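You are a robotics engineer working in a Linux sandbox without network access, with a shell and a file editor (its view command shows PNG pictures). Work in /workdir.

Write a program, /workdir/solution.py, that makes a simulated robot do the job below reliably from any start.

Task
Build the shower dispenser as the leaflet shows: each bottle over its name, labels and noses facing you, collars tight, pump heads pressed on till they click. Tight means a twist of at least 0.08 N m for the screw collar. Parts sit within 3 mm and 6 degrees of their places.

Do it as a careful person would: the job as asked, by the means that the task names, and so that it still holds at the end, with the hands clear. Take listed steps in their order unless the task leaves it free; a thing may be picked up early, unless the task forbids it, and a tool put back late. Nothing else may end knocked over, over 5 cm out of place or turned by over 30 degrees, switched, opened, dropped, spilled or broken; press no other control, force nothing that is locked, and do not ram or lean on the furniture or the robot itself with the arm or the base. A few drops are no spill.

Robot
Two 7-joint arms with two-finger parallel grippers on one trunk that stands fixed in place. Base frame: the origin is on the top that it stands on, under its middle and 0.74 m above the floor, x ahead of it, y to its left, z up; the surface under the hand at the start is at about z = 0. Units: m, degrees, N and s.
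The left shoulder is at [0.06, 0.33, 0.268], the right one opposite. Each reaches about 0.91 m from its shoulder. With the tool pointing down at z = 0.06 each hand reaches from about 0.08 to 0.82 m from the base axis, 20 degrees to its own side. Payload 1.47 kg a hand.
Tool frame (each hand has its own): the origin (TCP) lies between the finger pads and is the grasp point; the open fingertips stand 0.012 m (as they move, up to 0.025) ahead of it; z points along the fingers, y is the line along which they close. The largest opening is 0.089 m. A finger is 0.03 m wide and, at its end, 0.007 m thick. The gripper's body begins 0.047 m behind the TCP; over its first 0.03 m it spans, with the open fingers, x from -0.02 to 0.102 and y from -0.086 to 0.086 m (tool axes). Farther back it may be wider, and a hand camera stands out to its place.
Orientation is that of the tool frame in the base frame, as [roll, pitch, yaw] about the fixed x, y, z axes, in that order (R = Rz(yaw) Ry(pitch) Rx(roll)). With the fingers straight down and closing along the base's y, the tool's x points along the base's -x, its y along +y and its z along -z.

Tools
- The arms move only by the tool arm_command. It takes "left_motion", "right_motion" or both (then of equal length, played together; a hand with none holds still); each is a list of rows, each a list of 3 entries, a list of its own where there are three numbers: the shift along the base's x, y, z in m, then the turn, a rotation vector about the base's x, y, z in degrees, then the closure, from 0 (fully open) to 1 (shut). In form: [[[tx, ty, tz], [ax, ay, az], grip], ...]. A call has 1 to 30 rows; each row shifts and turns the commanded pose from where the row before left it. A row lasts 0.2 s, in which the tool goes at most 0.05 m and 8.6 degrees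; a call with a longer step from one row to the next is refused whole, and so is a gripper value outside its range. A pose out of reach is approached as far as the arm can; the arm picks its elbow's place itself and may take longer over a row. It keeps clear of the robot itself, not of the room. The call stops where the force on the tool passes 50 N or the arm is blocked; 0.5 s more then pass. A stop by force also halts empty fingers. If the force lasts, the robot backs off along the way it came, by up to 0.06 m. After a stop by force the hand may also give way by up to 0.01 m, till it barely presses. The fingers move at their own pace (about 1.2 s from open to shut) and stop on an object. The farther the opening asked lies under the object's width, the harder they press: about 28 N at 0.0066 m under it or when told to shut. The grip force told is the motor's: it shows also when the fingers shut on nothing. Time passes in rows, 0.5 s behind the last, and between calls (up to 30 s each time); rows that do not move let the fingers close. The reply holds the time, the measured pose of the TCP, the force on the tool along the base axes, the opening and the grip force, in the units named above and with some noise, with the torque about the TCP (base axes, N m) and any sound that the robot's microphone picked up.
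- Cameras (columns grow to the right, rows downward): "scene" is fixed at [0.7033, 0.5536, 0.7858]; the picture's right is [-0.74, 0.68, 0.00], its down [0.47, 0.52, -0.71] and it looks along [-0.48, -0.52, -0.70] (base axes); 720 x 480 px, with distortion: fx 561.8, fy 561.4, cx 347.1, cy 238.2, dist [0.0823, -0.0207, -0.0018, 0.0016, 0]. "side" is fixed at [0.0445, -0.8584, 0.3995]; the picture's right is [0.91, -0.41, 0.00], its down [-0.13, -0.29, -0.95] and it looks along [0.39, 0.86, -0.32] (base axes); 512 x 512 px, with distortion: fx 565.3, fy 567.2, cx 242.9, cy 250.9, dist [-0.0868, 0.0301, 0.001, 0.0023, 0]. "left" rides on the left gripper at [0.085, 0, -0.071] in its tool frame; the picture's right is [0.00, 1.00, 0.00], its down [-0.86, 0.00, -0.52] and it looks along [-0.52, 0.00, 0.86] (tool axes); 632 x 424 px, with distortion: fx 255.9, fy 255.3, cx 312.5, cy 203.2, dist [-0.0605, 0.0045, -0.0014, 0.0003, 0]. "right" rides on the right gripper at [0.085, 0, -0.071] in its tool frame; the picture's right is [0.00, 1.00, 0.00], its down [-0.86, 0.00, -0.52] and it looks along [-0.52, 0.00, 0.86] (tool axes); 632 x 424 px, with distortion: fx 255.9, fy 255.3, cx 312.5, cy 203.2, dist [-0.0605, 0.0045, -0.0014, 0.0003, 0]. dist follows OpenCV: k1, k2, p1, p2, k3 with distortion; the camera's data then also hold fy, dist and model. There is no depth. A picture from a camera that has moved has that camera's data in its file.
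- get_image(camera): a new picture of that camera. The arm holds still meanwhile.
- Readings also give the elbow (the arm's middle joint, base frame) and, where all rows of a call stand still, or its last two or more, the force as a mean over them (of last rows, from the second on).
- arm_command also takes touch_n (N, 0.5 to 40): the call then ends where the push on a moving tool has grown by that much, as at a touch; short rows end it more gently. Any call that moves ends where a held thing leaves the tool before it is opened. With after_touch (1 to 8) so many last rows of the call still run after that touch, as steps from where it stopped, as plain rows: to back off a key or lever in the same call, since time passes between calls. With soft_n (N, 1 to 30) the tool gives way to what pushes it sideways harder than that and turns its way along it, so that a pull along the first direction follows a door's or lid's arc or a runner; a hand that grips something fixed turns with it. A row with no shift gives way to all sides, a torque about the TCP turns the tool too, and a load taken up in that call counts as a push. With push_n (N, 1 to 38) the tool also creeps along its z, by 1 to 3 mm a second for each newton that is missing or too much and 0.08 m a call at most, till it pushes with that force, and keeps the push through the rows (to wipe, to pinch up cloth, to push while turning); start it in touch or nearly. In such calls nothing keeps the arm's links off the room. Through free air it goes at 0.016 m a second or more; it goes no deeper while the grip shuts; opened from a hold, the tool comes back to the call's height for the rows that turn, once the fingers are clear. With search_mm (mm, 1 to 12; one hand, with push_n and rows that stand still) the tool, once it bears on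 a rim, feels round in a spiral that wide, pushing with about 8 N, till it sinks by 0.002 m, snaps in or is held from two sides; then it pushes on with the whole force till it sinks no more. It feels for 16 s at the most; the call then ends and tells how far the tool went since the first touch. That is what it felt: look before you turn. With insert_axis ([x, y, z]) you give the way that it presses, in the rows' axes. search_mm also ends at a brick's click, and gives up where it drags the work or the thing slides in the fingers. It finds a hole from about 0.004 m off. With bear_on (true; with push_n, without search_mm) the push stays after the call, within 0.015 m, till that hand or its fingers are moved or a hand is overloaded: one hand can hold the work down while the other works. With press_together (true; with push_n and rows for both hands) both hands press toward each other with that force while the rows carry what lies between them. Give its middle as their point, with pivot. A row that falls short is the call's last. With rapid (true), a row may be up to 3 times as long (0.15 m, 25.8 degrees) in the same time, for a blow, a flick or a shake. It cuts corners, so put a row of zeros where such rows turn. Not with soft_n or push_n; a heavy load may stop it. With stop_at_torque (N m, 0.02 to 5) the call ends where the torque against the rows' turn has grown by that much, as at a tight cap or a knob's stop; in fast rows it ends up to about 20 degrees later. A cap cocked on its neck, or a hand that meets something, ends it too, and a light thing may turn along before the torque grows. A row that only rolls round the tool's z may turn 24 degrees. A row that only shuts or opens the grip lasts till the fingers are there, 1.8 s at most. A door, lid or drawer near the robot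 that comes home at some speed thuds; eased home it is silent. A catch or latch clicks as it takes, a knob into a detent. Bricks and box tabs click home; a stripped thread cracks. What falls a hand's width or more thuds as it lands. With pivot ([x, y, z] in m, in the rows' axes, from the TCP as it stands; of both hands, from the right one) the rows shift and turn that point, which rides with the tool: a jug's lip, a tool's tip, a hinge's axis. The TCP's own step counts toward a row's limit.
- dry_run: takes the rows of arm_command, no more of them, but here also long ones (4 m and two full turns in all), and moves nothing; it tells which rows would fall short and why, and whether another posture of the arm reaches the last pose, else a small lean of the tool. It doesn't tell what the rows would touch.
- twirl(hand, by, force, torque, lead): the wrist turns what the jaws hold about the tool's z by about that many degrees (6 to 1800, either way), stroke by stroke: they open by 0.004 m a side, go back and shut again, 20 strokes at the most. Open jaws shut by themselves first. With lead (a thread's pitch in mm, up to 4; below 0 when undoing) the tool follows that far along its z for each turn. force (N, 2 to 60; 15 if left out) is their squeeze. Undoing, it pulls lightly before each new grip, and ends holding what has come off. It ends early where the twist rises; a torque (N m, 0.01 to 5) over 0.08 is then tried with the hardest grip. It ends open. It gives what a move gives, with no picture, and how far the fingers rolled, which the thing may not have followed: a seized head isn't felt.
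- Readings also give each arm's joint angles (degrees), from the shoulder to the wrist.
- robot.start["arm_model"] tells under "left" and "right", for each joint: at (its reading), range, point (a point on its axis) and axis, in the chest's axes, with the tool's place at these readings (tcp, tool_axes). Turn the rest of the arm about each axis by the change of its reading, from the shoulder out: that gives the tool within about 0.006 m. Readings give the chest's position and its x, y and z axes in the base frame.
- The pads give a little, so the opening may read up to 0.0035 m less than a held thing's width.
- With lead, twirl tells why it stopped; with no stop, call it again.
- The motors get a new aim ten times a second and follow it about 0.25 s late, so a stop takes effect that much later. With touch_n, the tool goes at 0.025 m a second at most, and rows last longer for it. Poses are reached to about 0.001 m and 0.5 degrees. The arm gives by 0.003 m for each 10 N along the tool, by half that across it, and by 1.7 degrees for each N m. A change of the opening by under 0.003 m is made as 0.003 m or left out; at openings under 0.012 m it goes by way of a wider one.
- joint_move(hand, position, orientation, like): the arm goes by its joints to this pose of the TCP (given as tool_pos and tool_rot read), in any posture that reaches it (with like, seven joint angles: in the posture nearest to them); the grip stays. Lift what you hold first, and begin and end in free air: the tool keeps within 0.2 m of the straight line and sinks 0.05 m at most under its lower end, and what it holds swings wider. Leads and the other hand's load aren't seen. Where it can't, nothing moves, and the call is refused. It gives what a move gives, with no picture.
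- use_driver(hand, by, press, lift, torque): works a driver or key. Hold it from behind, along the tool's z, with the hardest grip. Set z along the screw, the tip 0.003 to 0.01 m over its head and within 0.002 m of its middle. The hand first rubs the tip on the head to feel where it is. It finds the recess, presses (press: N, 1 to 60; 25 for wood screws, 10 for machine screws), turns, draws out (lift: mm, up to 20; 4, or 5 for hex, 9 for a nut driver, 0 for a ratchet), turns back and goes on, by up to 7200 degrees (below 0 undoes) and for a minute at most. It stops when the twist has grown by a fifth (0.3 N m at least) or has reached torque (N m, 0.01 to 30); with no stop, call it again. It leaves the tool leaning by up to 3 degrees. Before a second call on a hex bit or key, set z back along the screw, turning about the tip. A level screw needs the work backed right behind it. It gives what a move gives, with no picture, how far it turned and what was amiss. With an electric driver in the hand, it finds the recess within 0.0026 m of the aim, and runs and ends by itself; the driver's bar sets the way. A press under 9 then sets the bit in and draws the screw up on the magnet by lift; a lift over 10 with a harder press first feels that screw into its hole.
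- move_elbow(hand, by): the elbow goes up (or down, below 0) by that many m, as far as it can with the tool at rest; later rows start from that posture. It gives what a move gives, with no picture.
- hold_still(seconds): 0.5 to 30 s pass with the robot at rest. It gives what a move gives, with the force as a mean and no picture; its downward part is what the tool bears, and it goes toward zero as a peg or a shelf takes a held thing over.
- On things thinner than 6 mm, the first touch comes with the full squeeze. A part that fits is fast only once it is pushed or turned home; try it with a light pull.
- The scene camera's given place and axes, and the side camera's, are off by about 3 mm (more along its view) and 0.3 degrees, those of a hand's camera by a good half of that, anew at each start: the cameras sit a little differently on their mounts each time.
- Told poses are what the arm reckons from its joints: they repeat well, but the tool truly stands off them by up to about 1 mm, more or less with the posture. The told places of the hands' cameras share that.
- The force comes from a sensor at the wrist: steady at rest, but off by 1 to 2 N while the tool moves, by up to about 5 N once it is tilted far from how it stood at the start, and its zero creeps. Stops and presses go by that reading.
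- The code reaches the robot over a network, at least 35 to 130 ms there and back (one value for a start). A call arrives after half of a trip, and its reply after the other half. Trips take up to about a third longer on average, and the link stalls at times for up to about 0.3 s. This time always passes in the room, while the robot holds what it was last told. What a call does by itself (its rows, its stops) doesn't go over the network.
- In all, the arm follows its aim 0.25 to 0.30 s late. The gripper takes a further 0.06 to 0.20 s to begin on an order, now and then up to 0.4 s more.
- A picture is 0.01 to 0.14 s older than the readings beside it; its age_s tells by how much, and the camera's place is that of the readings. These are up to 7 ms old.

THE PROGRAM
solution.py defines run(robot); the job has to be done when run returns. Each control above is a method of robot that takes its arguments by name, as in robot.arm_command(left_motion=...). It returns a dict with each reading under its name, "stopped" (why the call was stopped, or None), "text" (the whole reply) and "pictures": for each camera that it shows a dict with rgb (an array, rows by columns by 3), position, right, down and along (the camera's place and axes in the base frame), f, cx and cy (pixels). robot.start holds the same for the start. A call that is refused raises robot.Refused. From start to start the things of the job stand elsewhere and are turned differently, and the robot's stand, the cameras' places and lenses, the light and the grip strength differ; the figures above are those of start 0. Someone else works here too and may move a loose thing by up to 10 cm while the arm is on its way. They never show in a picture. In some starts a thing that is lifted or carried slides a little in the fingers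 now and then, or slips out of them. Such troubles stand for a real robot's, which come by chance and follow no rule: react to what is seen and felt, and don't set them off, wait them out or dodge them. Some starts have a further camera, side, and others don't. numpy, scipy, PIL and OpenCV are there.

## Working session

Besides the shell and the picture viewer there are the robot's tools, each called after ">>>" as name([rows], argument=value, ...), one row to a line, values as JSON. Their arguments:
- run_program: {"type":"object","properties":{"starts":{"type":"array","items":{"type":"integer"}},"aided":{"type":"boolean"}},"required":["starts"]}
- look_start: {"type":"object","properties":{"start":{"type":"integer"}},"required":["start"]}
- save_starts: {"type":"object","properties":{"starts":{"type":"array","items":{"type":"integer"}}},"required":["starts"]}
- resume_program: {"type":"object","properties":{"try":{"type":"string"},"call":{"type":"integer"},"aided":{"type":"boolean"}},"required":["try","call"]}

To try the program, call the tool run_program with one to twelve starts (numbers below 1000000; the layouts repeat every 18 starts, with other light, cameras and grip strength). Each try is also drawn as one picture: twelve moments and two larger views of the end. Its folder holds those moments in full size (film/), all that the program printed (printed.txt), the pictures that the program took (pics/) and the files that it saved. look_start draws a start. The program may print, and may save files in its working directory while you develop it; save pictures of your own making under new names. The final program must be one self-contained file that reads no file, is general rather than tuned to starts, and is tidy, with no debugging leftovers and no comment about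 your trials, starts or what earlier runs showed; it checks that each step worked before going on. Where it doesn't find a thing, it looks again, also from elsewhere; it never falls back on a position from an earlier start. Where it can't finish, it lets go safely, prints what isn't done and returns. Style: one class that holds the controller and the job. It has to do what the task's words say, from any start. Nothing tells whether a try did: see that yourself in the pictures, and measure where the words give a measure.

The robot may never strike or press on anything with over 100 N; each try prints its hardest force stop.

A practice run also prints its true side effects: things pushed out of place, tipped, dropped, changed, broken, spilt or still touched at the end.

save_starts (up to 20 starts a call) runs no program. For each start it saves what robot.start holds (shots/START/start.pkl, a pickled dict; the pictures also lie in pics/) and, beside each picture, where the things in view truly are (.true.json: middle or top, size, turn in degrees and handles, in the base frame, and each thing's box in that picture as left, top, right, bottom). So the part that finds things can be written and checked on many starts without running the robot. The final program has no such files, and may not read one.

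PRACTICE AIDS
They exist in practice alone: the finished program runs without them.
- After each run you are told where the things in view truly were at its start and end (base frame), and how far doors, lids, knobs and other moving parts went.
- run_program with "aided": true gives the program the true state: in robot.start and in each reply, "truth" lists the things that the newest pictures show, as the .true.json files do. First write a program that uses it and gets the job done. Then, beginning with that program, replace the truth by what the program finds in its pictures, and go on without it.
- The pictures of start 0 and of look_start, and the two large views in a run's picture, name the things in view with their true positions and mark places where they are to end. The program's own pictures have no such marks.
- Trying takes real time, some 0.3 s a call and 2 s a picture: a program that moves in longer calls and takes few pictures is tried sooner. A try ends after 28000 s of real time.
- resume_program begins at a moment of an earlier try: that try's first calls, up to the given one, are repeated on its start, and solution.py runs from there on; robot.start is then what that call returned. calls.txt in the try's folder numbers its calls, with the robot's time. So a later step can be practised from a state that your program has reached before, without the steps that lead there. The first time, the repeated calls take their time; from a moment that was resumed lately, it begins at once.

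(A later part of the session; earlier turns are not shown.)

>>> run_program(starts=[104,105,106,107,108,109,51,78,86,112,113,118], aided=true)

```text
start 104: the program ran to its end; ended at 898 s after 425 calls; force stops 0; side effects: ds bottle brown on the floor; picture: runs/020_start104/film.png
truly, at the start (base frame, m): slate holder middle [0.361, -0.016, 0.068], turned 172.0 degrees; square green bottle middle [0.507, 0.247, 0.062], turned 89.0 degrees; square cream bottle middle [0.49, 0.426, 0.068], turned -25.0 degrees; square brown bottle middle [0.507, 0.359, 0.023], turned 25.0 degrees; locking bar middle [0.313, 0.33, 0.02], turned -90.0 degrees; dip-tube pump middle [0.44, -0.175, 0.088], turned -90.0 degrees; dip-tube pump middle [0.44, -0.23, 0.088], turned -90.0 degrees; dip-tube pump middle [0.44, -0.285, 0.088], turned -90.0 degrees; screw collar middle [0.391, -0.157, 0.019], turned 19.0 degrees; pump head middle [0.302, -0.175, 0.019], turned -90.0 degrees; screw collar middle [0.37, -0.23, 0.019], turned -90.0 degrees; pump head middle [0.291, -0.23, 0.019], turned 19.0 degrees; screw collar middle [0.379, -0.29, 0.019], turned 101.0 degrees; pump head middle [0.303, -0.322, 0.019], turned 98.0 degrees; dispenser leaflet middle [0.605, 0.04, 0.133], turned -90.0 degrees; pump board middle [0.37, -0.23, 0.065], turned -90.0 degrees
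truly, at the end (base frame, m): slate holder middle [0.305, 0.043, 0.068], turned -90.0 degrees; square green bottle middle [0.305, 0.11, 0.082], turned -90.0 degrees; square cream bottle middle [0.305, 0.043, 0.082], turned -90.0 degrees; square brown bottle middle [0.429, 0.725, -0.717], turned 22.0 degrees; locking bar middle [0.312, 0.33, 0.02], turned -90.0 degrees; dip-tube pump middle [0.44, -0.175, 0.088], turned -90.0 degrees; dip-tube pump middle [0.44, -0.23, 0.088], turned -90.0 degrees; dip-tube pump middle [0.44, -0.285, 0.088], turned -90.0 degrees; screw collar middle [0.391, -0.157, 0.019], turned 19.0 degrees; pump head middle [0.302, -0.175, 0.019], turned -90.0 degrees; screw collar middle [0.37, -0.23, 0.019], turned -90.0 degrees; pump head middle [0.291, -0.23, 0.019], turned 19.0 degrees; screw collar middle [0.379, -0.29, 0.019], turned 101.0 degrees; pump head middle [0.303, -0.322, 0.019], turned 98.0 degrees
Trouble: the green slipped out of the left hand.
Trouble: the brown slipped out of the left hand.
Trouble: there is no loose green or cream or brown.
Trouble: there is no loose green or cream or brown.
Trouble: there is no loose green or cream or brown.
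Trouble: there is no loose green or cream or brown.
Trouble: there is no loose green or cream or brown.
Trouble: there is no loose green or cream or brown.
Trouble: there is no loose green or cream or brown.
Trouble: there is no loose green or cream or brown.
Not fitted: bottle, bar, pump, pump, pump, collar, collar, collar, head, head, head.

start 105: the program ran to its end; ended at 1395 s after 596 calls; force stops 1, the hardest at 72 N; side effects: none; picture: runs/020_start105/film.png
truly, at the start (base frame, m): slate holder middle [0.242, 0.046, 0.068], turned -89.0 degrees; square green bottle middle [0.379, 0.314, 0.068], turned 17.0 degrees; square cream bottle middle [0.385, 0.402, 0.068], turned 48.0 degrees; square brown bottle middle [0.326, 0.218, 0.076], turned 90.0 degrees; locking bar middle [0.215, 0.34, 0.02], turned -90.0 degrees; dip-tube pump middle [0.34, -0.175, 0.088], turned -90.0 degrees; dip-tube pump middle [0.34, -0.23, 0.088], turned -90.0 degrees; dip-tube pump middle [0.34, -0.285, 0.088], turned -90.0 degrees; screw collar middle [0.294, -0.142, 0.019], turned 157.0 degrees; pump head middle [0.201, -0.139, 0.019], turned -145.0 degrees; screw collar middle [0.376, -0.329, 0.016], turned 94.0 degrees; pump head middle [0.363, -0.125, 0.011], turned -98.0 degrees; screw collar middle [0.208, -0.253, 0.019], turned -102.0 degrees; pump head middle [0.228, -0.308, 0.019], turned -171.0 degrees; pump board middle [0.27, -0.23, 0.065], turned -90.0 degrees; yellow t-shirt middle [0.506, -0.392, 0.031], its own corners (two of the hem, then the upper outer ends) [[0.474, -0.403, 0.009], [0.5, -0.41, 0.001], [0.564, -0.478, 0.001], [0.479, -0.292, 0.002]], the middle of its top edge [0.549, -0.375, 0.002], 22% lying open
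truly, at the end (base frame, m): slate holder middle [0.296, 0.047, 0.068], turned -90.0 degrees; square green bottle middle [0.297, 0.113, 0.082], turned -90.0 degrees; square cream bottle middle [0.297, 0.047, 0.082], turned -90.0 degrees; square brown bottle middle [0.297, -0.019, 0.082], turned -90.0 degrees; locking bar middle [0.296, 0.047, 0.125], turned 90.0 degrees; dip-tube pump middle [0.308, -0.092, 0.008], turned 102.0 degrees; dip-tube pump middle [0.297, 0.114, 0.107], turned 174.0 degrees; dip-tube pump middle [0.296, 0.048, 0.107], turned -5.0 degrees; screw collar middle [0.286, -0.143, 0.019], turned 156.0 degrees; pump head middle [0.193, -0.14, 0.019], turned -145.0 degrees; screw collar middle [0.341, -0.43, 0.011], turned 10.0 degrees; pump head middle [0.363, -0.143, 0.011], turned -155.0 degrees; screw collar middle [0.199, -0.254, 0.019], turned -102.0 degrees; pump head middle [0.22, -0.309, 0.019], turned -171.0 degrees; bottle board middle [0.26, 0.34, 0.008], turned -90.0 degrees
Trouble: the collar isn't where it was.
Trouble: the pump slipped out of the right hand.
Trouble: the left arm was stopped: stopped (left hand): the force on the tool passed its limit at 72 N (the readings are from after the stop); the commanded pose is now the measured one.
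Trouble: there is no way to grip a pump.
Trouble: there is no way to grip a pump.
Trouble: there is no way to grip a pump.
Trouble: there is no way to grip a pump.
Trouble: there is no way to grip a pump.
Trouble: there is no way to grip a pump.
Trouble: there is no way to grip a pump.
Not fitted: pump, collar, collar, collar, head, head, head.

start 106: the program ran to its end; ended at 1030 s after 509 calls; force stops 0; side effects: none; picture: runs/020_start106/film.png
truly, at the start (base frame, m): slate holder middle [0.229, 0.096, 0.068], turned -148.0 degrees; square green bottle middle [0.377, 0.476, 0.068], turned 132.0 degrees; square cream bottle middle [0.387, 0.365, 0.068], turned 179.0 degrees; square brown bottle middle [0.275, 0.358, 0.076], turned -80.0 degrees; locking bar middle [0.213, 0.395, 0.02], turned -89.0 degrees; dip-tube pump middle [0.34, -0.125, 0.088], turned -90.0 degrees; dip-tube pump middle [0.34, -0.18, 0.088], turned -90.0 degrees; dip-tube pump middle [0.34, -0.235, 0.088], turned -90.0 degrees; screw collar middle [0.223, -0.126, 0.019], turned 180.0 degrees; pump head middle [0.264, -0.056, 0.011], turned -87.0 degrees; screw collar middle [0.27, -0.18, 0.019], turned -90.0 degrees; pump head middle [0.202, -0.18, 0.019], turned -90.0 degrees; screw collar middle [0.173, -0.248, 0.019], turned -34.0 degrees; pump head middle [0.243, -0.299, 0.011], turned -1.0 degrees; dispenser leaflet middle [0.509, 0.054, 0.133], turned -94.0 degrees; pump board middle [0.27, -0.18, 0.065], turned -90.0 degrees
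truly, at the end (base frame, m): slate holder middle [0.305, 0.125, 0.068], turned -90.0 degrees; square green bottle middle [0.305, 0.192, 0.082], turned -90.0 degrees; square cream bottle middle [0.305, 0.125, 0.082], turned -90.0 degrees; square brown bottle middle [0.306, 0.059, 0.082], turned -89.0 degrees; locking bar middle [0.305, 0.125, 0.125], turned 91.0 degrees; dip-tube pump middle [0.31, -0.042, 0.008], turned 60.0 degrees; dip-tube pump middle [0.306, 0.192, 0.107], turned -161.0 degrees; dip-tube pump middle [0.306, 0.125, 0.107], turned 7.0 degrees; screw collar middle [0.223, -0.126, 0.019], turned 180.0 degrees; pump head middle [0.261, -0.059, 0.009], turned -87.0 degrees; screw collar middle [0.27, -0.18, 0.019], turned -90.0 degrees; pump head middle [0.202, -0.18, 0.019], turned -90.0 degrees; screw collar middle [0.173, -0.248, 0.019], turned -34.0 degrees; pump head middle [0.243, -0.299, 0.011], turned -1.0 degrees; bottle board middle [0.258, 0.396, 0.008], turned -89.0 degrees
Trouble: the pump slipped out of the right hand.
Trouble: there is no way to grip a pump.
Trouble: there is no way to grip a pump.
Trouble: there is no way to grip a pump.
Trouble: there is no way to grip a pump.
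Trouble: there is no way to grip a pump.
Trouble: there is no way to grip a pump.
Trouble: there is no way to grip a pump.
Trouble: there is no way to grip a pump.
Not fitted: pump, collar, collar, collar, head, head, head.

start 107: the program ran to its end; ended at 1338 s after 570 calls; force stops 0; side effects: none; picture: runs/020_start107/film.png
truly, at the start (base frame, m): slate holder middle [0.376, -0.01, 0.068], turned -63.0 degrees; square green bottle middle [0.487, 0.312, 0.068], turned -93.0 degrees; square cream bottle middle [0.43, 0.197, 0.076], turned -50.0 degrees; square brown bottle middle [0.389, 0.314, 0.076], turned 119.0 degrees; locking bar middle [0.315, 0.29, 0.02], turned -90.0 degrees; dip-tube pump middle [0.44, -0.225, 0.088], turned -90.0 degrees; dip-tube pump middle [0.44, -0.28, 0.088], turned -90.0 degrees; dip-tube pump middle [0.44, -0.335, 0.088], turned -90.0 degrees; screw collar middle [0.37, -0.225, 0.019], turned -90.0 degrees; pump head middle [0.307, -0.192, 0.019], turned -103.0 degrees; screw collar middle [0.37, -0.28, 0.019], turned -90.0 degrees; pump head middle [0.281, -0.266, 0.019], turned 111.0 degrees; screw collar middle [0.381, -0.382, 0.017], turned -113.0 degrees; pump head middle [0.299, -0.431, 0.011], turned -87.0 degrees; dispenser leaflet middle [0.597, -0.044, 0.133], turned -88.0 degrees; pump board middle [0.37, -0.28, 0.065], turned -90.0 degrees
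truly, at the end (base frame, m): slate holder middle [0.333, 0.006, 0.068], turned -90.0 degrees; square green bottle middle [0.334, 0.072, 0.082], turned -90.0 degrees; square cream bottle middle [0.333, 0.006, 0.082], turned -89.0 degrees; square brown bottle middle [0.333, -0.06, 0.082], turned -90.0 degrees; locking bar middle [0.333, 0.006, 0.125], turned 89.0 degrees; dip-tube pump middle [0.334, 0.072, 0.107], turned 82.0 degrees; dip-tube pump middle [0.333, 0.007, 0.107], turned 162.0 degrees; dip-tube pump middle [0.334, -0.059, 0.107], turned 85.0 degrees; screw collar middle [0.279, -0.174, 0.016], turned 34.0 degrees; pump head middle [0.306, -0.196, 0.017], turned -84.0 degrees; screw collar middle [0.334, 0.072, 0.143], turned -83.0 degrees; pump head middle [0.281, -0.266, 0.019], turned 111.0 degrees; screw collar middle [0.333, 0.006, 0.143], turned -17.0 degrees; pump head middle [0.299, -0.431, 0.011], turned -87.0 degrees
Trouble: the collar slipped out of the right hand.
Trouble: there is no loose collar.
Trouble: there is no loose collar.
Trouble: there is no loose collar.
Trouble: there is no loose collar.
Trouble: there is no loose collar.
Trouble: there is no loose collar.
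Trouble: there is no loose collar.
Trouble: there is no loose collar.
Not fitted: collar, head, head, head.

start 108: the program ran to its end; ended at 1359 s after 592 calls; force stops 0; side effects: none; picture: runs/020_start108/film.png
truly, at the start (base frame, m): slate holder middle [0.345, -0.038, 0.068], turned 179.0 degrees; square green bottle middle [0.402, 0.181, 0.076], turned -54.0 degrees; square cream bottle middle [0.487, 0.262, 0.068], turned -161.0 degrees; square brown bottle middle [0.378, 0.37, 0.076], turned -62.0 degrees; locking bar middle [0.305, 0.29, 0.02], turned -91.0 degrees; dip-tube pump middle [0.44, -0.225, 0.088], turned -90.0 degrees; dip-tube pump middle [0.44, -0.28, 0.088], turned -90.0 degrees; dip-tube pump middle [0.44, -0.335, 0.088], turned -90.0 degrees; screw collar middle [0.382, -0.194, 0.019], turned -151.0 degrees; pump head middle [0.302, -0.225, 0.019], turned -90.0 degrees; screw collar middle [0.377, -0.29, 0.019], turned 87.0 degrees; pump head middle [0.308, -0.298, 0.019], turned 53.0 degrees; screw collar middle [0.377, -0.355, 0.019], turned 168.0 degrees; pump head middle [0.281, -0.397, 0.011], turned -17.0 degrees; dispenser leaflet middle [0.618, -0.016, 0.133], turned -92.0 degrees; pump board middle [0.37, -0.28, 0.065], turned -90.0 degrees
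truly, at the end (base frame, m): 
Trouble: the collar slipped out of the right hand.
Trouble: there is no loose collar.
Trouble: there is no loose collar.
Trouble: there is no loose collar.
Trouble: there is no loose collar.
Trouble: there is no loose collar.
Trouble: there is no loose collar.
Trouble: there is no loose collar.
Trouble: there is no loose collar.
Not fitted: collar, head, head, head.

start 109: the program ran to its end; ended at 1515 s after 696 calls; force stops 0; side effects: none; picture: runs/020_start109/film.png
truly, at the start (base frame, m): slate holder middle [0.281, 0.089, 0.068], turned -86.0 degrees; square green bottle middle [0.384, 0.456, 0.068], turned 43.0 degrees; square cream bottle middle [0.3, 0.475, 0.076], turned -90.0 degrees; square brown bottle middle [0.316, 0.294, 0.076], turned 107.0 degrees; locking bar middle [0.215, 0.39, 0.02], turned -90.0 degrees; dip-tube pump middle [0.34, -0.125, 0.088], turned -90.0 degrees; dip-tube pump middle [0.34, -0.18, 0.088], turned -90.0 degrees; dip-tube pump middle [0.34, -0.235, 0.088], turned -90.0 degrees; screw collar middle [0.262, -0.076, 0.016], turned 171.0 degrees; pump head middle [0.202, -0.125, 0.019], turned -90.0 degrees; screw collar middle [0.27, -0.18, 0.019], turned -90.0 degrees; pump head middle [0.191, -0.06, 0.01], turned 173.0 degrees; screw collar middle [0.278, -0.267, 0.019], turned 14.0 degrees; pump head middle [0.182, -0.244, 0.019], turned 142.0 degrees; dispenser leaflet middle [0.504, 0.066, 0.133], turned -87.0 degrees; yellow t-shirt middle [0.506, -0.342, 0.031], its own corners (two of the hem, then the upper outer ends) [[0.474, -0.353, 0.009], [0.5, -0.36, 0.001], [0.564, -0.428, 0.001], [0.479, -0.242, 0.002]], the middle of its top edge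 [0.55, -0.325, 0.002], 22% lying open
truly, at the end (base frame, m): slate holder middle [0.31, 0.105, 0.068], turned -90.0 degrees; square green bottle middle [0.31, 0.171, 0.082], turned -89.0 degrees; square cream bottle middle [0.309, 0.106, 0.082], turned -90.0 degrees; square brown bottle middle [0.309, 0.039, 0.082], turned -90.0 degrees; locking bar middle [0.309, 0.105, 0.125], turned -90.0 degrees; dip-tube pump middle [0.308, 0.039, 0.107], turned -163.0 degrees; dip-tube pump middle [0.31, 0.171, 0.107], turned 3.0 degrees; dip-tube pump middle [0.308, 0.105, 0.107], turned 12.0 degrees; screw collar middle [0.31, 0.171, 0.143], turned 120.0 degrees; pump head middle [0.293, 0.106, 0.184], turned -90.0 degrees; screw collar middle [0.309, 0.106, 0.143], turned -49.0 degrees; pump head middle [0.295, 0.171, 0.184], turned -90.0 degrees; screw collar middle [0.309, 0.039, 0.143], turned -106.0 degrees; pump head middle [0.293, 0.039, 0.184], turned -90.0 degrees; bottle board middle [0.26, 0.39, 0.008], turned -90.0 degrees
Trouble: a collar wasn't found.
Trouble: the pump slipped out of the right hand.
The dispenser is built.

start 51: the program ran to its end; ended at 1885 s after 788 calls; force stops 0; side effects: none; picture: runs/020_start51/film.png
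truly, at the start (base frame, m): slate holder middle [0.242, 0.046, 0.068], turned -89.0 degrees; square green bottle middle [0.379, 0.314, 0.068], turned 17.0 degrees; square cream bottle middle [0.385, 0.402, 0.068], turned 48.0 degrees; square brown bottle middle [0.326, 0.218, 0.076], turned 90.0 degrees; locking bar middle [0.215, 0.34, 0.02], turned -90.0 degrees; dip-tube pump middle [0.34, -0.175, 0.088], turned -90.0 degrees; dip-tube pump middle [0.34, -0.23, 0.088], turned -90.0 degrees; dip-tube pump middle [0.34, -0.285, 0.088], turned -90.0 degrees; screw collar middle [0.294, -0.142, 0.019], turned 157.0 degrees; pump head middle [0.201, -0.139, 0.019], turned -145.0 degrees; screw collar middle [0.376, -0.329, 0.016], turned 94.0 degrees; pump head middle [0.363, -0.125, 0.011], turned -98.0 degrees; screw collar middle [0.208, -0.253, 0.019], turned -102.0 degrees; pump head middle [0.228, -0.308, 0.019], turned -171.0 degrees; dispenser leaflet middle [0.511, 0.027, 0.133], turned -91.0 degrees; pump board middle [0.27, -0.23, 0.065], turned -90.0 degrees
truly, at the end (base frame, m): slate holder middle [0.315, 0.047, 0.068], turned -90.0 degrees; square green bottle middle [0.315, 0.114, 0.082], turned -90.0 degrees; square cream bottle middle [0.315, 0.048, 0.082], turned -89.0 degrees; square brown bottle middle [0.316, -0.019, 0.082], turned -88.0 degrees; locking bar middle [0.315, 0.048, 0.125], turned 90.0 degrees; dip-tube pump middle [0.315, 0.113, 0.107], turned -23.0 degrees; dip-tube pump middle [0.315, 0.047, 0.107], turned 174.0 degrees; dip-tube pump middle [0.315, -0.019, 0.107], turned 178.0 degrees; screw collar middle [0.315, 0.114, 0.143], turned -118.0 degrees; pump head middle [0.299, 0.113, 0.184], turned -90.0 degrees;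 screw collar middle [0.316, -0.019, 0.143], turned 110.0 degrees; pump head middle [0.3, -0.019, 0.185], turned -89.0 degrees; screw collar middle [0.315, 0.048, 0.143], turned -174.0 degrees; pump head middle [0.299, 0.047, 0.184], turned -88.0 degrees; bottle board middle [0.26, 0.34, 0.008], turned -90.0 degrees
Trouble: the brown slipped out of the left hand.
Trouble: the right hand didn't get hold of a head.
The dispenser is built.

start 78: the program ran to its end; ended at 1647 s after 738 calls; force stops 0; side effects: none; picture: runs/020_start78/film.png
truly, at the start (base frame, m): slate holder middle [0.348, -0.059, 0.068], turned -11.0 degrees; square green bottle middle [0.382, 0.271, 0.076], turned -178.0 degrees; square cream bottle middle [0.483, 0.326, 0.068], turned 161.0 degrees; square brown bottle middle [0.514, 0.222, 0.023], turned -96.0 degrees; locking bar middle [0.315, 0.24, 0.02], turned -90.0 degrees; dip-tube pump middle [0.44, -0.275, 0.088], turned -90.0 degrees; dip-tube pump middle [0.44, -0.33, 0.088], turned -90.0 degrees; dip-tube pump middle [0.44, -0.385, 0.088], turned -90.0 degrees; screw collar middle [0.325, -0.224, 0.016], turned 40.0 degrees; pump head middle [0.302, -0.275, 0.019], turned -90.0 degrees; screw collar middle [0.37, -0.33, 0.019], turned -90.0 degrees; pump head middle [0.242, -0.33, 0.008], turned -99.0 degrees; screw collar middle [0.392, -0.432, 0.017], turned 128.0 degrees; pump head middle [0.289, -0.395, 0.019], turned -177.0 degrees; dispenser leaflet middle [0.609, -0.076, 0.133], turned -92.0 degrees; pump board middle [0.37, -0.33, 0.065], turned -90.0 degrees
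truly, at the end (base frame, m): slate holder middle [0.402, -0.043, 0.068], turned -90.0 degrees; square green bottle middle [0.402, 0.023, 0.082], turned -90.0 degrees; square cream bottle middle [0.403, -0.043, 0.082], turned -90.0 degrees; square brown bottle middle [0.403, -0.11, 0.082], turned -89.0 degrees; locking bar middle [0.403, -0.043, 0.125], turned 90.0 degrees; dip-tube pump middle [0.402, 0.023, 0.107], turned -22.0 degrees; dip-tube pump middle [0.403, -0.043, 0.107], turned 49.0 degrees; dip-tube pump middle [0.402, -0.109, 0.107], turned 98.0 degrees; screw collar middle [0.402, 0.023, 0.143], turned 23.0 degrees; pump head middle [0.386, 0.023, 0.184], turned -90.0 degrees; screw collar middle [0.403, -0.043, 0.143], turned -132.0 degrees; pump head middle [0.387, -0.109, 0.184], turned -90.0 degrees; screw collar middle [0.403, -0.11, 0.143], turned -138.0 degrees; pump head middle [0.388, -0.043, 0.183], turned -89.0 degrees; pump board middle [0.37, -0.33, 0.065], turned -90.0 degrees
Trouble: the right hand didn't get hold of a collar.
The dispenser is built.

start 86: the program ran to its end; ended at 1546 s after 649 calls; force stops 0; side effects: none; picture: runs/020_start86/film.png
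truly, at the start (base frame, m): slate holder middle [0.361, -0.016, 0.068], turned 172.0 degrees; square green bottle middle [0.507, 0.246, 0.062], turned 89.0 degrees; square cream bottle middle [0.49, 0.426, 0.068], turned -25.0 degrees; square brown bottle middle [0.507, 0.358, 0.023], turned 25.0 degrees; locking bar middle [0.313, 0.33, 0.02], turned -90.0 degrees; dip-tube pump middle [0.44, -0.175, 0.088], turned -90.0 degrees; dip-tube pump middle [0.44, -0.23, 0.088], turned -90.0 degrees; dip-tube pump middle [0.44, -0.285, 0.088], turned -90.0 degrees; screw collar middle [0.391, -0.157, 0.019], turned 19.0 degrees; pump head middle [0.302, -0.175, 0.019], turned -90.0 degrees; screw collar middle [0.37, -0.23, 0.019], turned -90.0 degrees; pump head middle [0.291, -0.23, 0.019], turned 19.0 degrees; screw collar middle [0.379, -0.29, 0.019], turned 100.0 degrees; pump head middle [0.303, -0.322, 0.019], turned 98.0 degrees; pump board middle [0.37, -0.23, 0.065], turned -90.0 degrees; dispenser leaflet middle [0.605, 0.04, 0.133], turned -90.0 degrees
truly, at the end (base frame, m): slate holder middle [0.345, 0.06, 0.068], turned -89.0 degrees; square green bottle middle [0.345, 0.126, 0.082], turned -89.0 degrees; square cream bottle middle [0.345, 0.061, 0.082], turned -89.0 degrees; square brown bottle middle [0.346, -0.005, 0.082], turned -89.0 degrees; locking bar middle [0.345, 0.06, 0.125], turned -89.0 degrees; dip-tube pump middle [0.345, 0.126, 0.107], turned -26.0 degrees; dip-tube pump middle [0.345, 0.061, 0.107], turned -8.0 degrees; dip-tube pump middle [0.346, -0.006, 0.107], turned -32.0 degrees; screw collar middle [0.345, 0.126, 0.143], turned 4.0 degrees; pump head middle [0.329, 0.126, 0.185], turned -89.0 degrees; screw collar middle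 [0.345, 0.061, 0.143], turned -91.0 degrees; pump head middle [0.329, 0.061, 0.184], turned -90.0 degrees; screw collar middle [0.346, -0.005, 0.143], turned 133.0 degrees; pump head middle [0.33, -0.006, 0.184], turned -90.0 degrees
Trouble: the brown slipped out of the left hand.
The dispenser is built.

start 112: the program ran to its end; ended at 1444 s after 605 calls; force stops 0; side effects: none; picture: runs/020_start112/film.png
truly, at the start (base frame, m): slate holder middle [0.371, -0.07, 0.068], turned -77.0 degrees; square green bottle middle [0.377, 0.132, 0.076], turned 77.0 degrees; square cream bottle middle [0.457, 0.287, 0.023], turned -27.0 degrees; square brown bottle middle [0.442, 0.214, 0.068], turned 10.0 degrees; locking bar middle [0.265, 0.24, 0.02], turned -90.0 degrees; dip-tube pump middle [0.39, -0.275, 0.088], turned -90.0 degrees; dip-tube pump middle [0.39, -0.33, 0.088], turned -90.0 degrees; dip-tube pump middle [0.39, -0.385, 0.088], turned -90.0 degrees; screw collar middle [0.338, -0.245, 0.019], turned 77.0 degrees; pump head middle [0.265, -0.17, 0.011], turned 6.0 degrees; screw collar middle [0.32, -0.33, 0.019], turned -90.0 degrees; pump head middle [0.245, -0.351, 0.019], turned -117.0 degrees; screw collar middle [0.262, -0.436, 0.016], turned 163.0 degrees; pump head middle [0.17, -0.23, 0.011], turned -5.0 degrees; dispenser leaflet middle [0.571, -0.078, 0.133], turned -91.0 degrees; pump board middle [0.32, -0.33, 0.065], turned -90.0 degrees
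truly, at the end (base frame, m): slate holder middle [0.371, -0.056, 0.068], turned -90.0 degrees; square green bottle middle [0.371, 0.011, 0.082], turned -90.0 degrees; square cream bottle middle [0.371, -0.055, 0.082], turned -89.0 degrees; square brown bottle middle [0.371, -0.122, 0.082], turned -89.0 degrees; locking bar middle [0.371, -0.056, 0.125], turned -90.0 degrees; dip-tube pump middle [0.371, 0.011, 0.107], turned -55.0 degrees; dip-tube pump middle [0.37, -0.056, 0.107], turned 27.0 degrees; dip-tube pump middle [0.37, -0.122, 0.107], turned -50.0 degrees; screw collar middle [0.371, 0.011, 0.143], turned 108.0 degrees; pump head middle [0.356, 0.011, 0.184], turned -90.0 degrees; screw collar middle [0.371, -0.055, 0.143], turned -131.0 degrees; pump head middle [0.355, -0.056, 0.184], turned -90.0 degrees; screw collar middle [0.371, -0.122, 0.143], turned -112.0 degrees; pump head middle [0.355, -0.122, 0.184], turned -90.0 degrees; pump board middle [0.32, -0.33, 0.065], turned -90.0 degrees
The dispenser is built.

start 113: the program ran to its end; ended at 1676 s after 643 calls; force stops 0; side effects: none; picture: runs/020_start113/film.png
truly, at the start (base frame, m): slate holder middle [0.281, -0.005, 0.068], turned 29.0 degrees; square green bottle middle [0.441, 0.278, 0.068], turned 21.0 degrees; square cream bottle middle [0.351, 0.411, 0.076], turned -90.0 degrees; square brown bottle middle [0.441, 0.423, 0.068], turned -17.0 degrees; locking bar middle [0.265, 0.326, 0.02], turned -90.0 degrees; dip-tube pump middle [0.39, -0.175, 0.088], turned -90.0 degrees; dip-tube pump middle [0.39, -0.23, 0.088], turned -90.0 degrees; dip-tube pump middle [0.39, -0.285, 0.088], turned -90.0 degrees; screw collar middle [0.32,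 -0.175, 0.019], turned -90.0 degrees; pump head middle [0.252, -0.175, 0.019], turned -90.0 degrees; screw collar middle [0.32, -0.23, 0.019], turned -90.0 degrees; pump head middle [0.252, -0.23, 0.019], turned -90.0 degrees; screw collar middle [0.334, -0.303, 0.019], turned 140.0 degrees; pump head middle [0.199, -0.337, 0.009], turned -98.0 degrees; pump board middle [0.32, -0.23, 0.065], turned -90.0 degrees; dispenser leaflet middle [0.552, -0.035, 0.133], turned -85.0 degrees
truly, at the end (base frame, m): slate holder middle [0.307, 0.04, 0.068], turned -89.0 degrees; square green bottle middle [0.307, 0.106, 0.082], turned -89.0 degrees; square cream bottle middle [0.308, 0.04, 0.082], turned -90.0 degrees; square brown bottle middle [0.309, -0.026, 0.082], turned -90.0 degrees; locking bar middle [0.307, 0.04, 0.125], turned 91.0 degrees; dip-tube pump middle [0.307, 0.106, 0.107], turned 80.0 degrees; dip-tube pump middle [0.308, 0.04, 0.107], turned 80.0 degrees; dip-tube pump middle [0.309, -0.026, 0.107], turned -25.0 degrees; screw collar middle [0.307, 0.106, 0.143], turned -46.0 degrees; pump head middle [0.252, -0.175, 0.019], turned -90.0 degrees; screw collar middle [0.386, -0.176, 0.019], turned -79.0 degrees; pump head middle [0.252, -0.23, 0.019], turned -90.0 degrees; screw collar middle [0.308, 0.04, 0.143], turned -100.0 degrees; pump head middle [0.199, -0.337, 0.009], turned -98.0 degrees; bottle board middle [0.31, 0.326, 0.008], turned -90.0 degrees
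Trouble: a cream wasn't found.
Trouble: a collar isn't where it seemed to be.
Trouble: there is no loose collar.
Trouble: there is no way to grip a collar.
Trouble: there is no loose collar.
Trouble: there is no way to grip a collar.
Trouble: there is no loose collar.
Trouble: there is no way to grip a collar.
Trouble: there is no loose collar.
Trouble: there is no way to grip a collar.
Not fitted: collar, head, head, head.

start 118: the program ran to its end; ended at 1794 s after 824 calls; force stops 0; side effects: none; picture: runs/020_start118/film.png
truly, at the start (base frame, m): slate holder middle [0.29, -0.109, 0.068], turned -91.0 degrees; square green bottle middle [0.475, 0.165, 0.023], turned 117.0 degrees; square cream bottle middle [0.36, 0.267, 0.076], turned -92.0 degrees; square brown bottle middle [0.485, 0.234, 0.023], turned -69.0 degrees; locking bar middle [0.272, 0.185, 0.02], turned -92.0 degrees; dip-tube pump middle [0.39, -0.325, 0.088], turned -90.0 degrees; dip-tube pump middle [0.39, -0.38, 0.088], turned -90.0 degrees; dip-tube pump middle [0.39, -0.435, 0.088], turned -90.0 degrees; screw collar middle [0.326, -0.286, 0.019], turned -27.0 degrees; pump head middle [0.274, -0.289, 0.011], turned 5.0 degrees; screw collar middle [0.212, -0.322, 0.017], turned -107.0 degrees; pump head middle [0.252, -0.38, 0.019], turned -90.0 degrees; screw collar middle [0.315, -0.487, 0.016], turned 70.0 degrees; pump head middle [0.251, -0.451, 0.019], turned -93.0 degrees; dispenser leaflet middle [0.558, -0.125, 0.133], turned -90.0 degrees; bottle board middle [0.317, 0.184, 0.008], turned -92.0 degrees
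truly, at the end (base frame, m): slate holder middle [0.349, -0.093, 0.068], turned -90.0 degrees; square green bottle middle [0.349, -0.027, 0.082], turned -90.0 degrees; square cream bottle middle [0.349, -0.093, 0.082], turned -89.0 degrees; square brown bottle middle [0.348, -0.16, 0.082], turned -90.0 degrees; locking bar middle [0.348, -0.093, 0.125], turned 90.0 degrees; dip-tube pump middle [0.348, -0.028, 0.107], turned -170.0 degrees; dip-tube pump middle [0.349, -0.093, 0.107], turned 22.0 degrees; dip-tube pump middle [0.348, -0.159, 0.107], turned -174.0 degrees; screw collar middle [0.349, -0.027, 0.143], turned 124.0 degrees; pump head middle [0.333, -0.028, 0.184], turned -90.0 degrees; screw collar middle [0.348, -0.16, 0.143], turned 94.0 degrees; pump head middle [0.333, -0.093, 0.184], turned -89.0 degrees; screw collar middle [0.349, -0.093, 0.143], turned 162.0 degrees; pump head middle [0.332, -0.159, 0.184], turned -89.0 degrees; pump board middle [0.315, -0.386, 0.065], turned -88.0 degrees
Trouble: the head isn't where it was.
The dispenser is built.
```

```bash
cd /workdir && ls && wc -l src/*.py && ls runs | tail -30
```

```text
base.py
cl.py
core.py
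cr.py
d2.sh
det.py
dev.py
ds.py
ed.py
fs.py
geo.py
go.py
hm.py
hv.py
kin.py
lab.py
lg.sh
m.sh
mc.py
mc2.py
mk.sh
mock.py
mv.py
om.py
pics
plain.py
pr.sh
px.py
res.py
retrain.sh
rs.py
runs
shots
sl.py
sl2.py
solution.py
src
st.py
start0
su.sh
sv.py
t1.py
t1b.py
t2.py
t3.py
t4.py
tr.py
train.py
tt.py
v
vw.py
w3.py
x1.py
x2.py
x3.py
x4.py
   144 src/a_geom.py
    31 src/b_colour.py
   195 src/b_shapes.py
    88 src/c_fit.py
    34 src/c_print.py
   271 src/c_search.py
   165 src/d_arm.py
   229 src/e_motion.py
   231 src/f_see.py
   553 src/g_job.py
  1941 total
018_start80
018_start82
018_start83
018_start84
018_start86
018_start89
019_start102
019_start103
019_start51
019_start56
019_start76
019_start78
019_start86
019_start91
019_start92
019_start93
019_start97
019_start99
020_start104
020_start105
020_start106
020_start107
020_start108
020_start109
020_start112
020_start113
020_start118
020_start51
020_start78
020_start86
```

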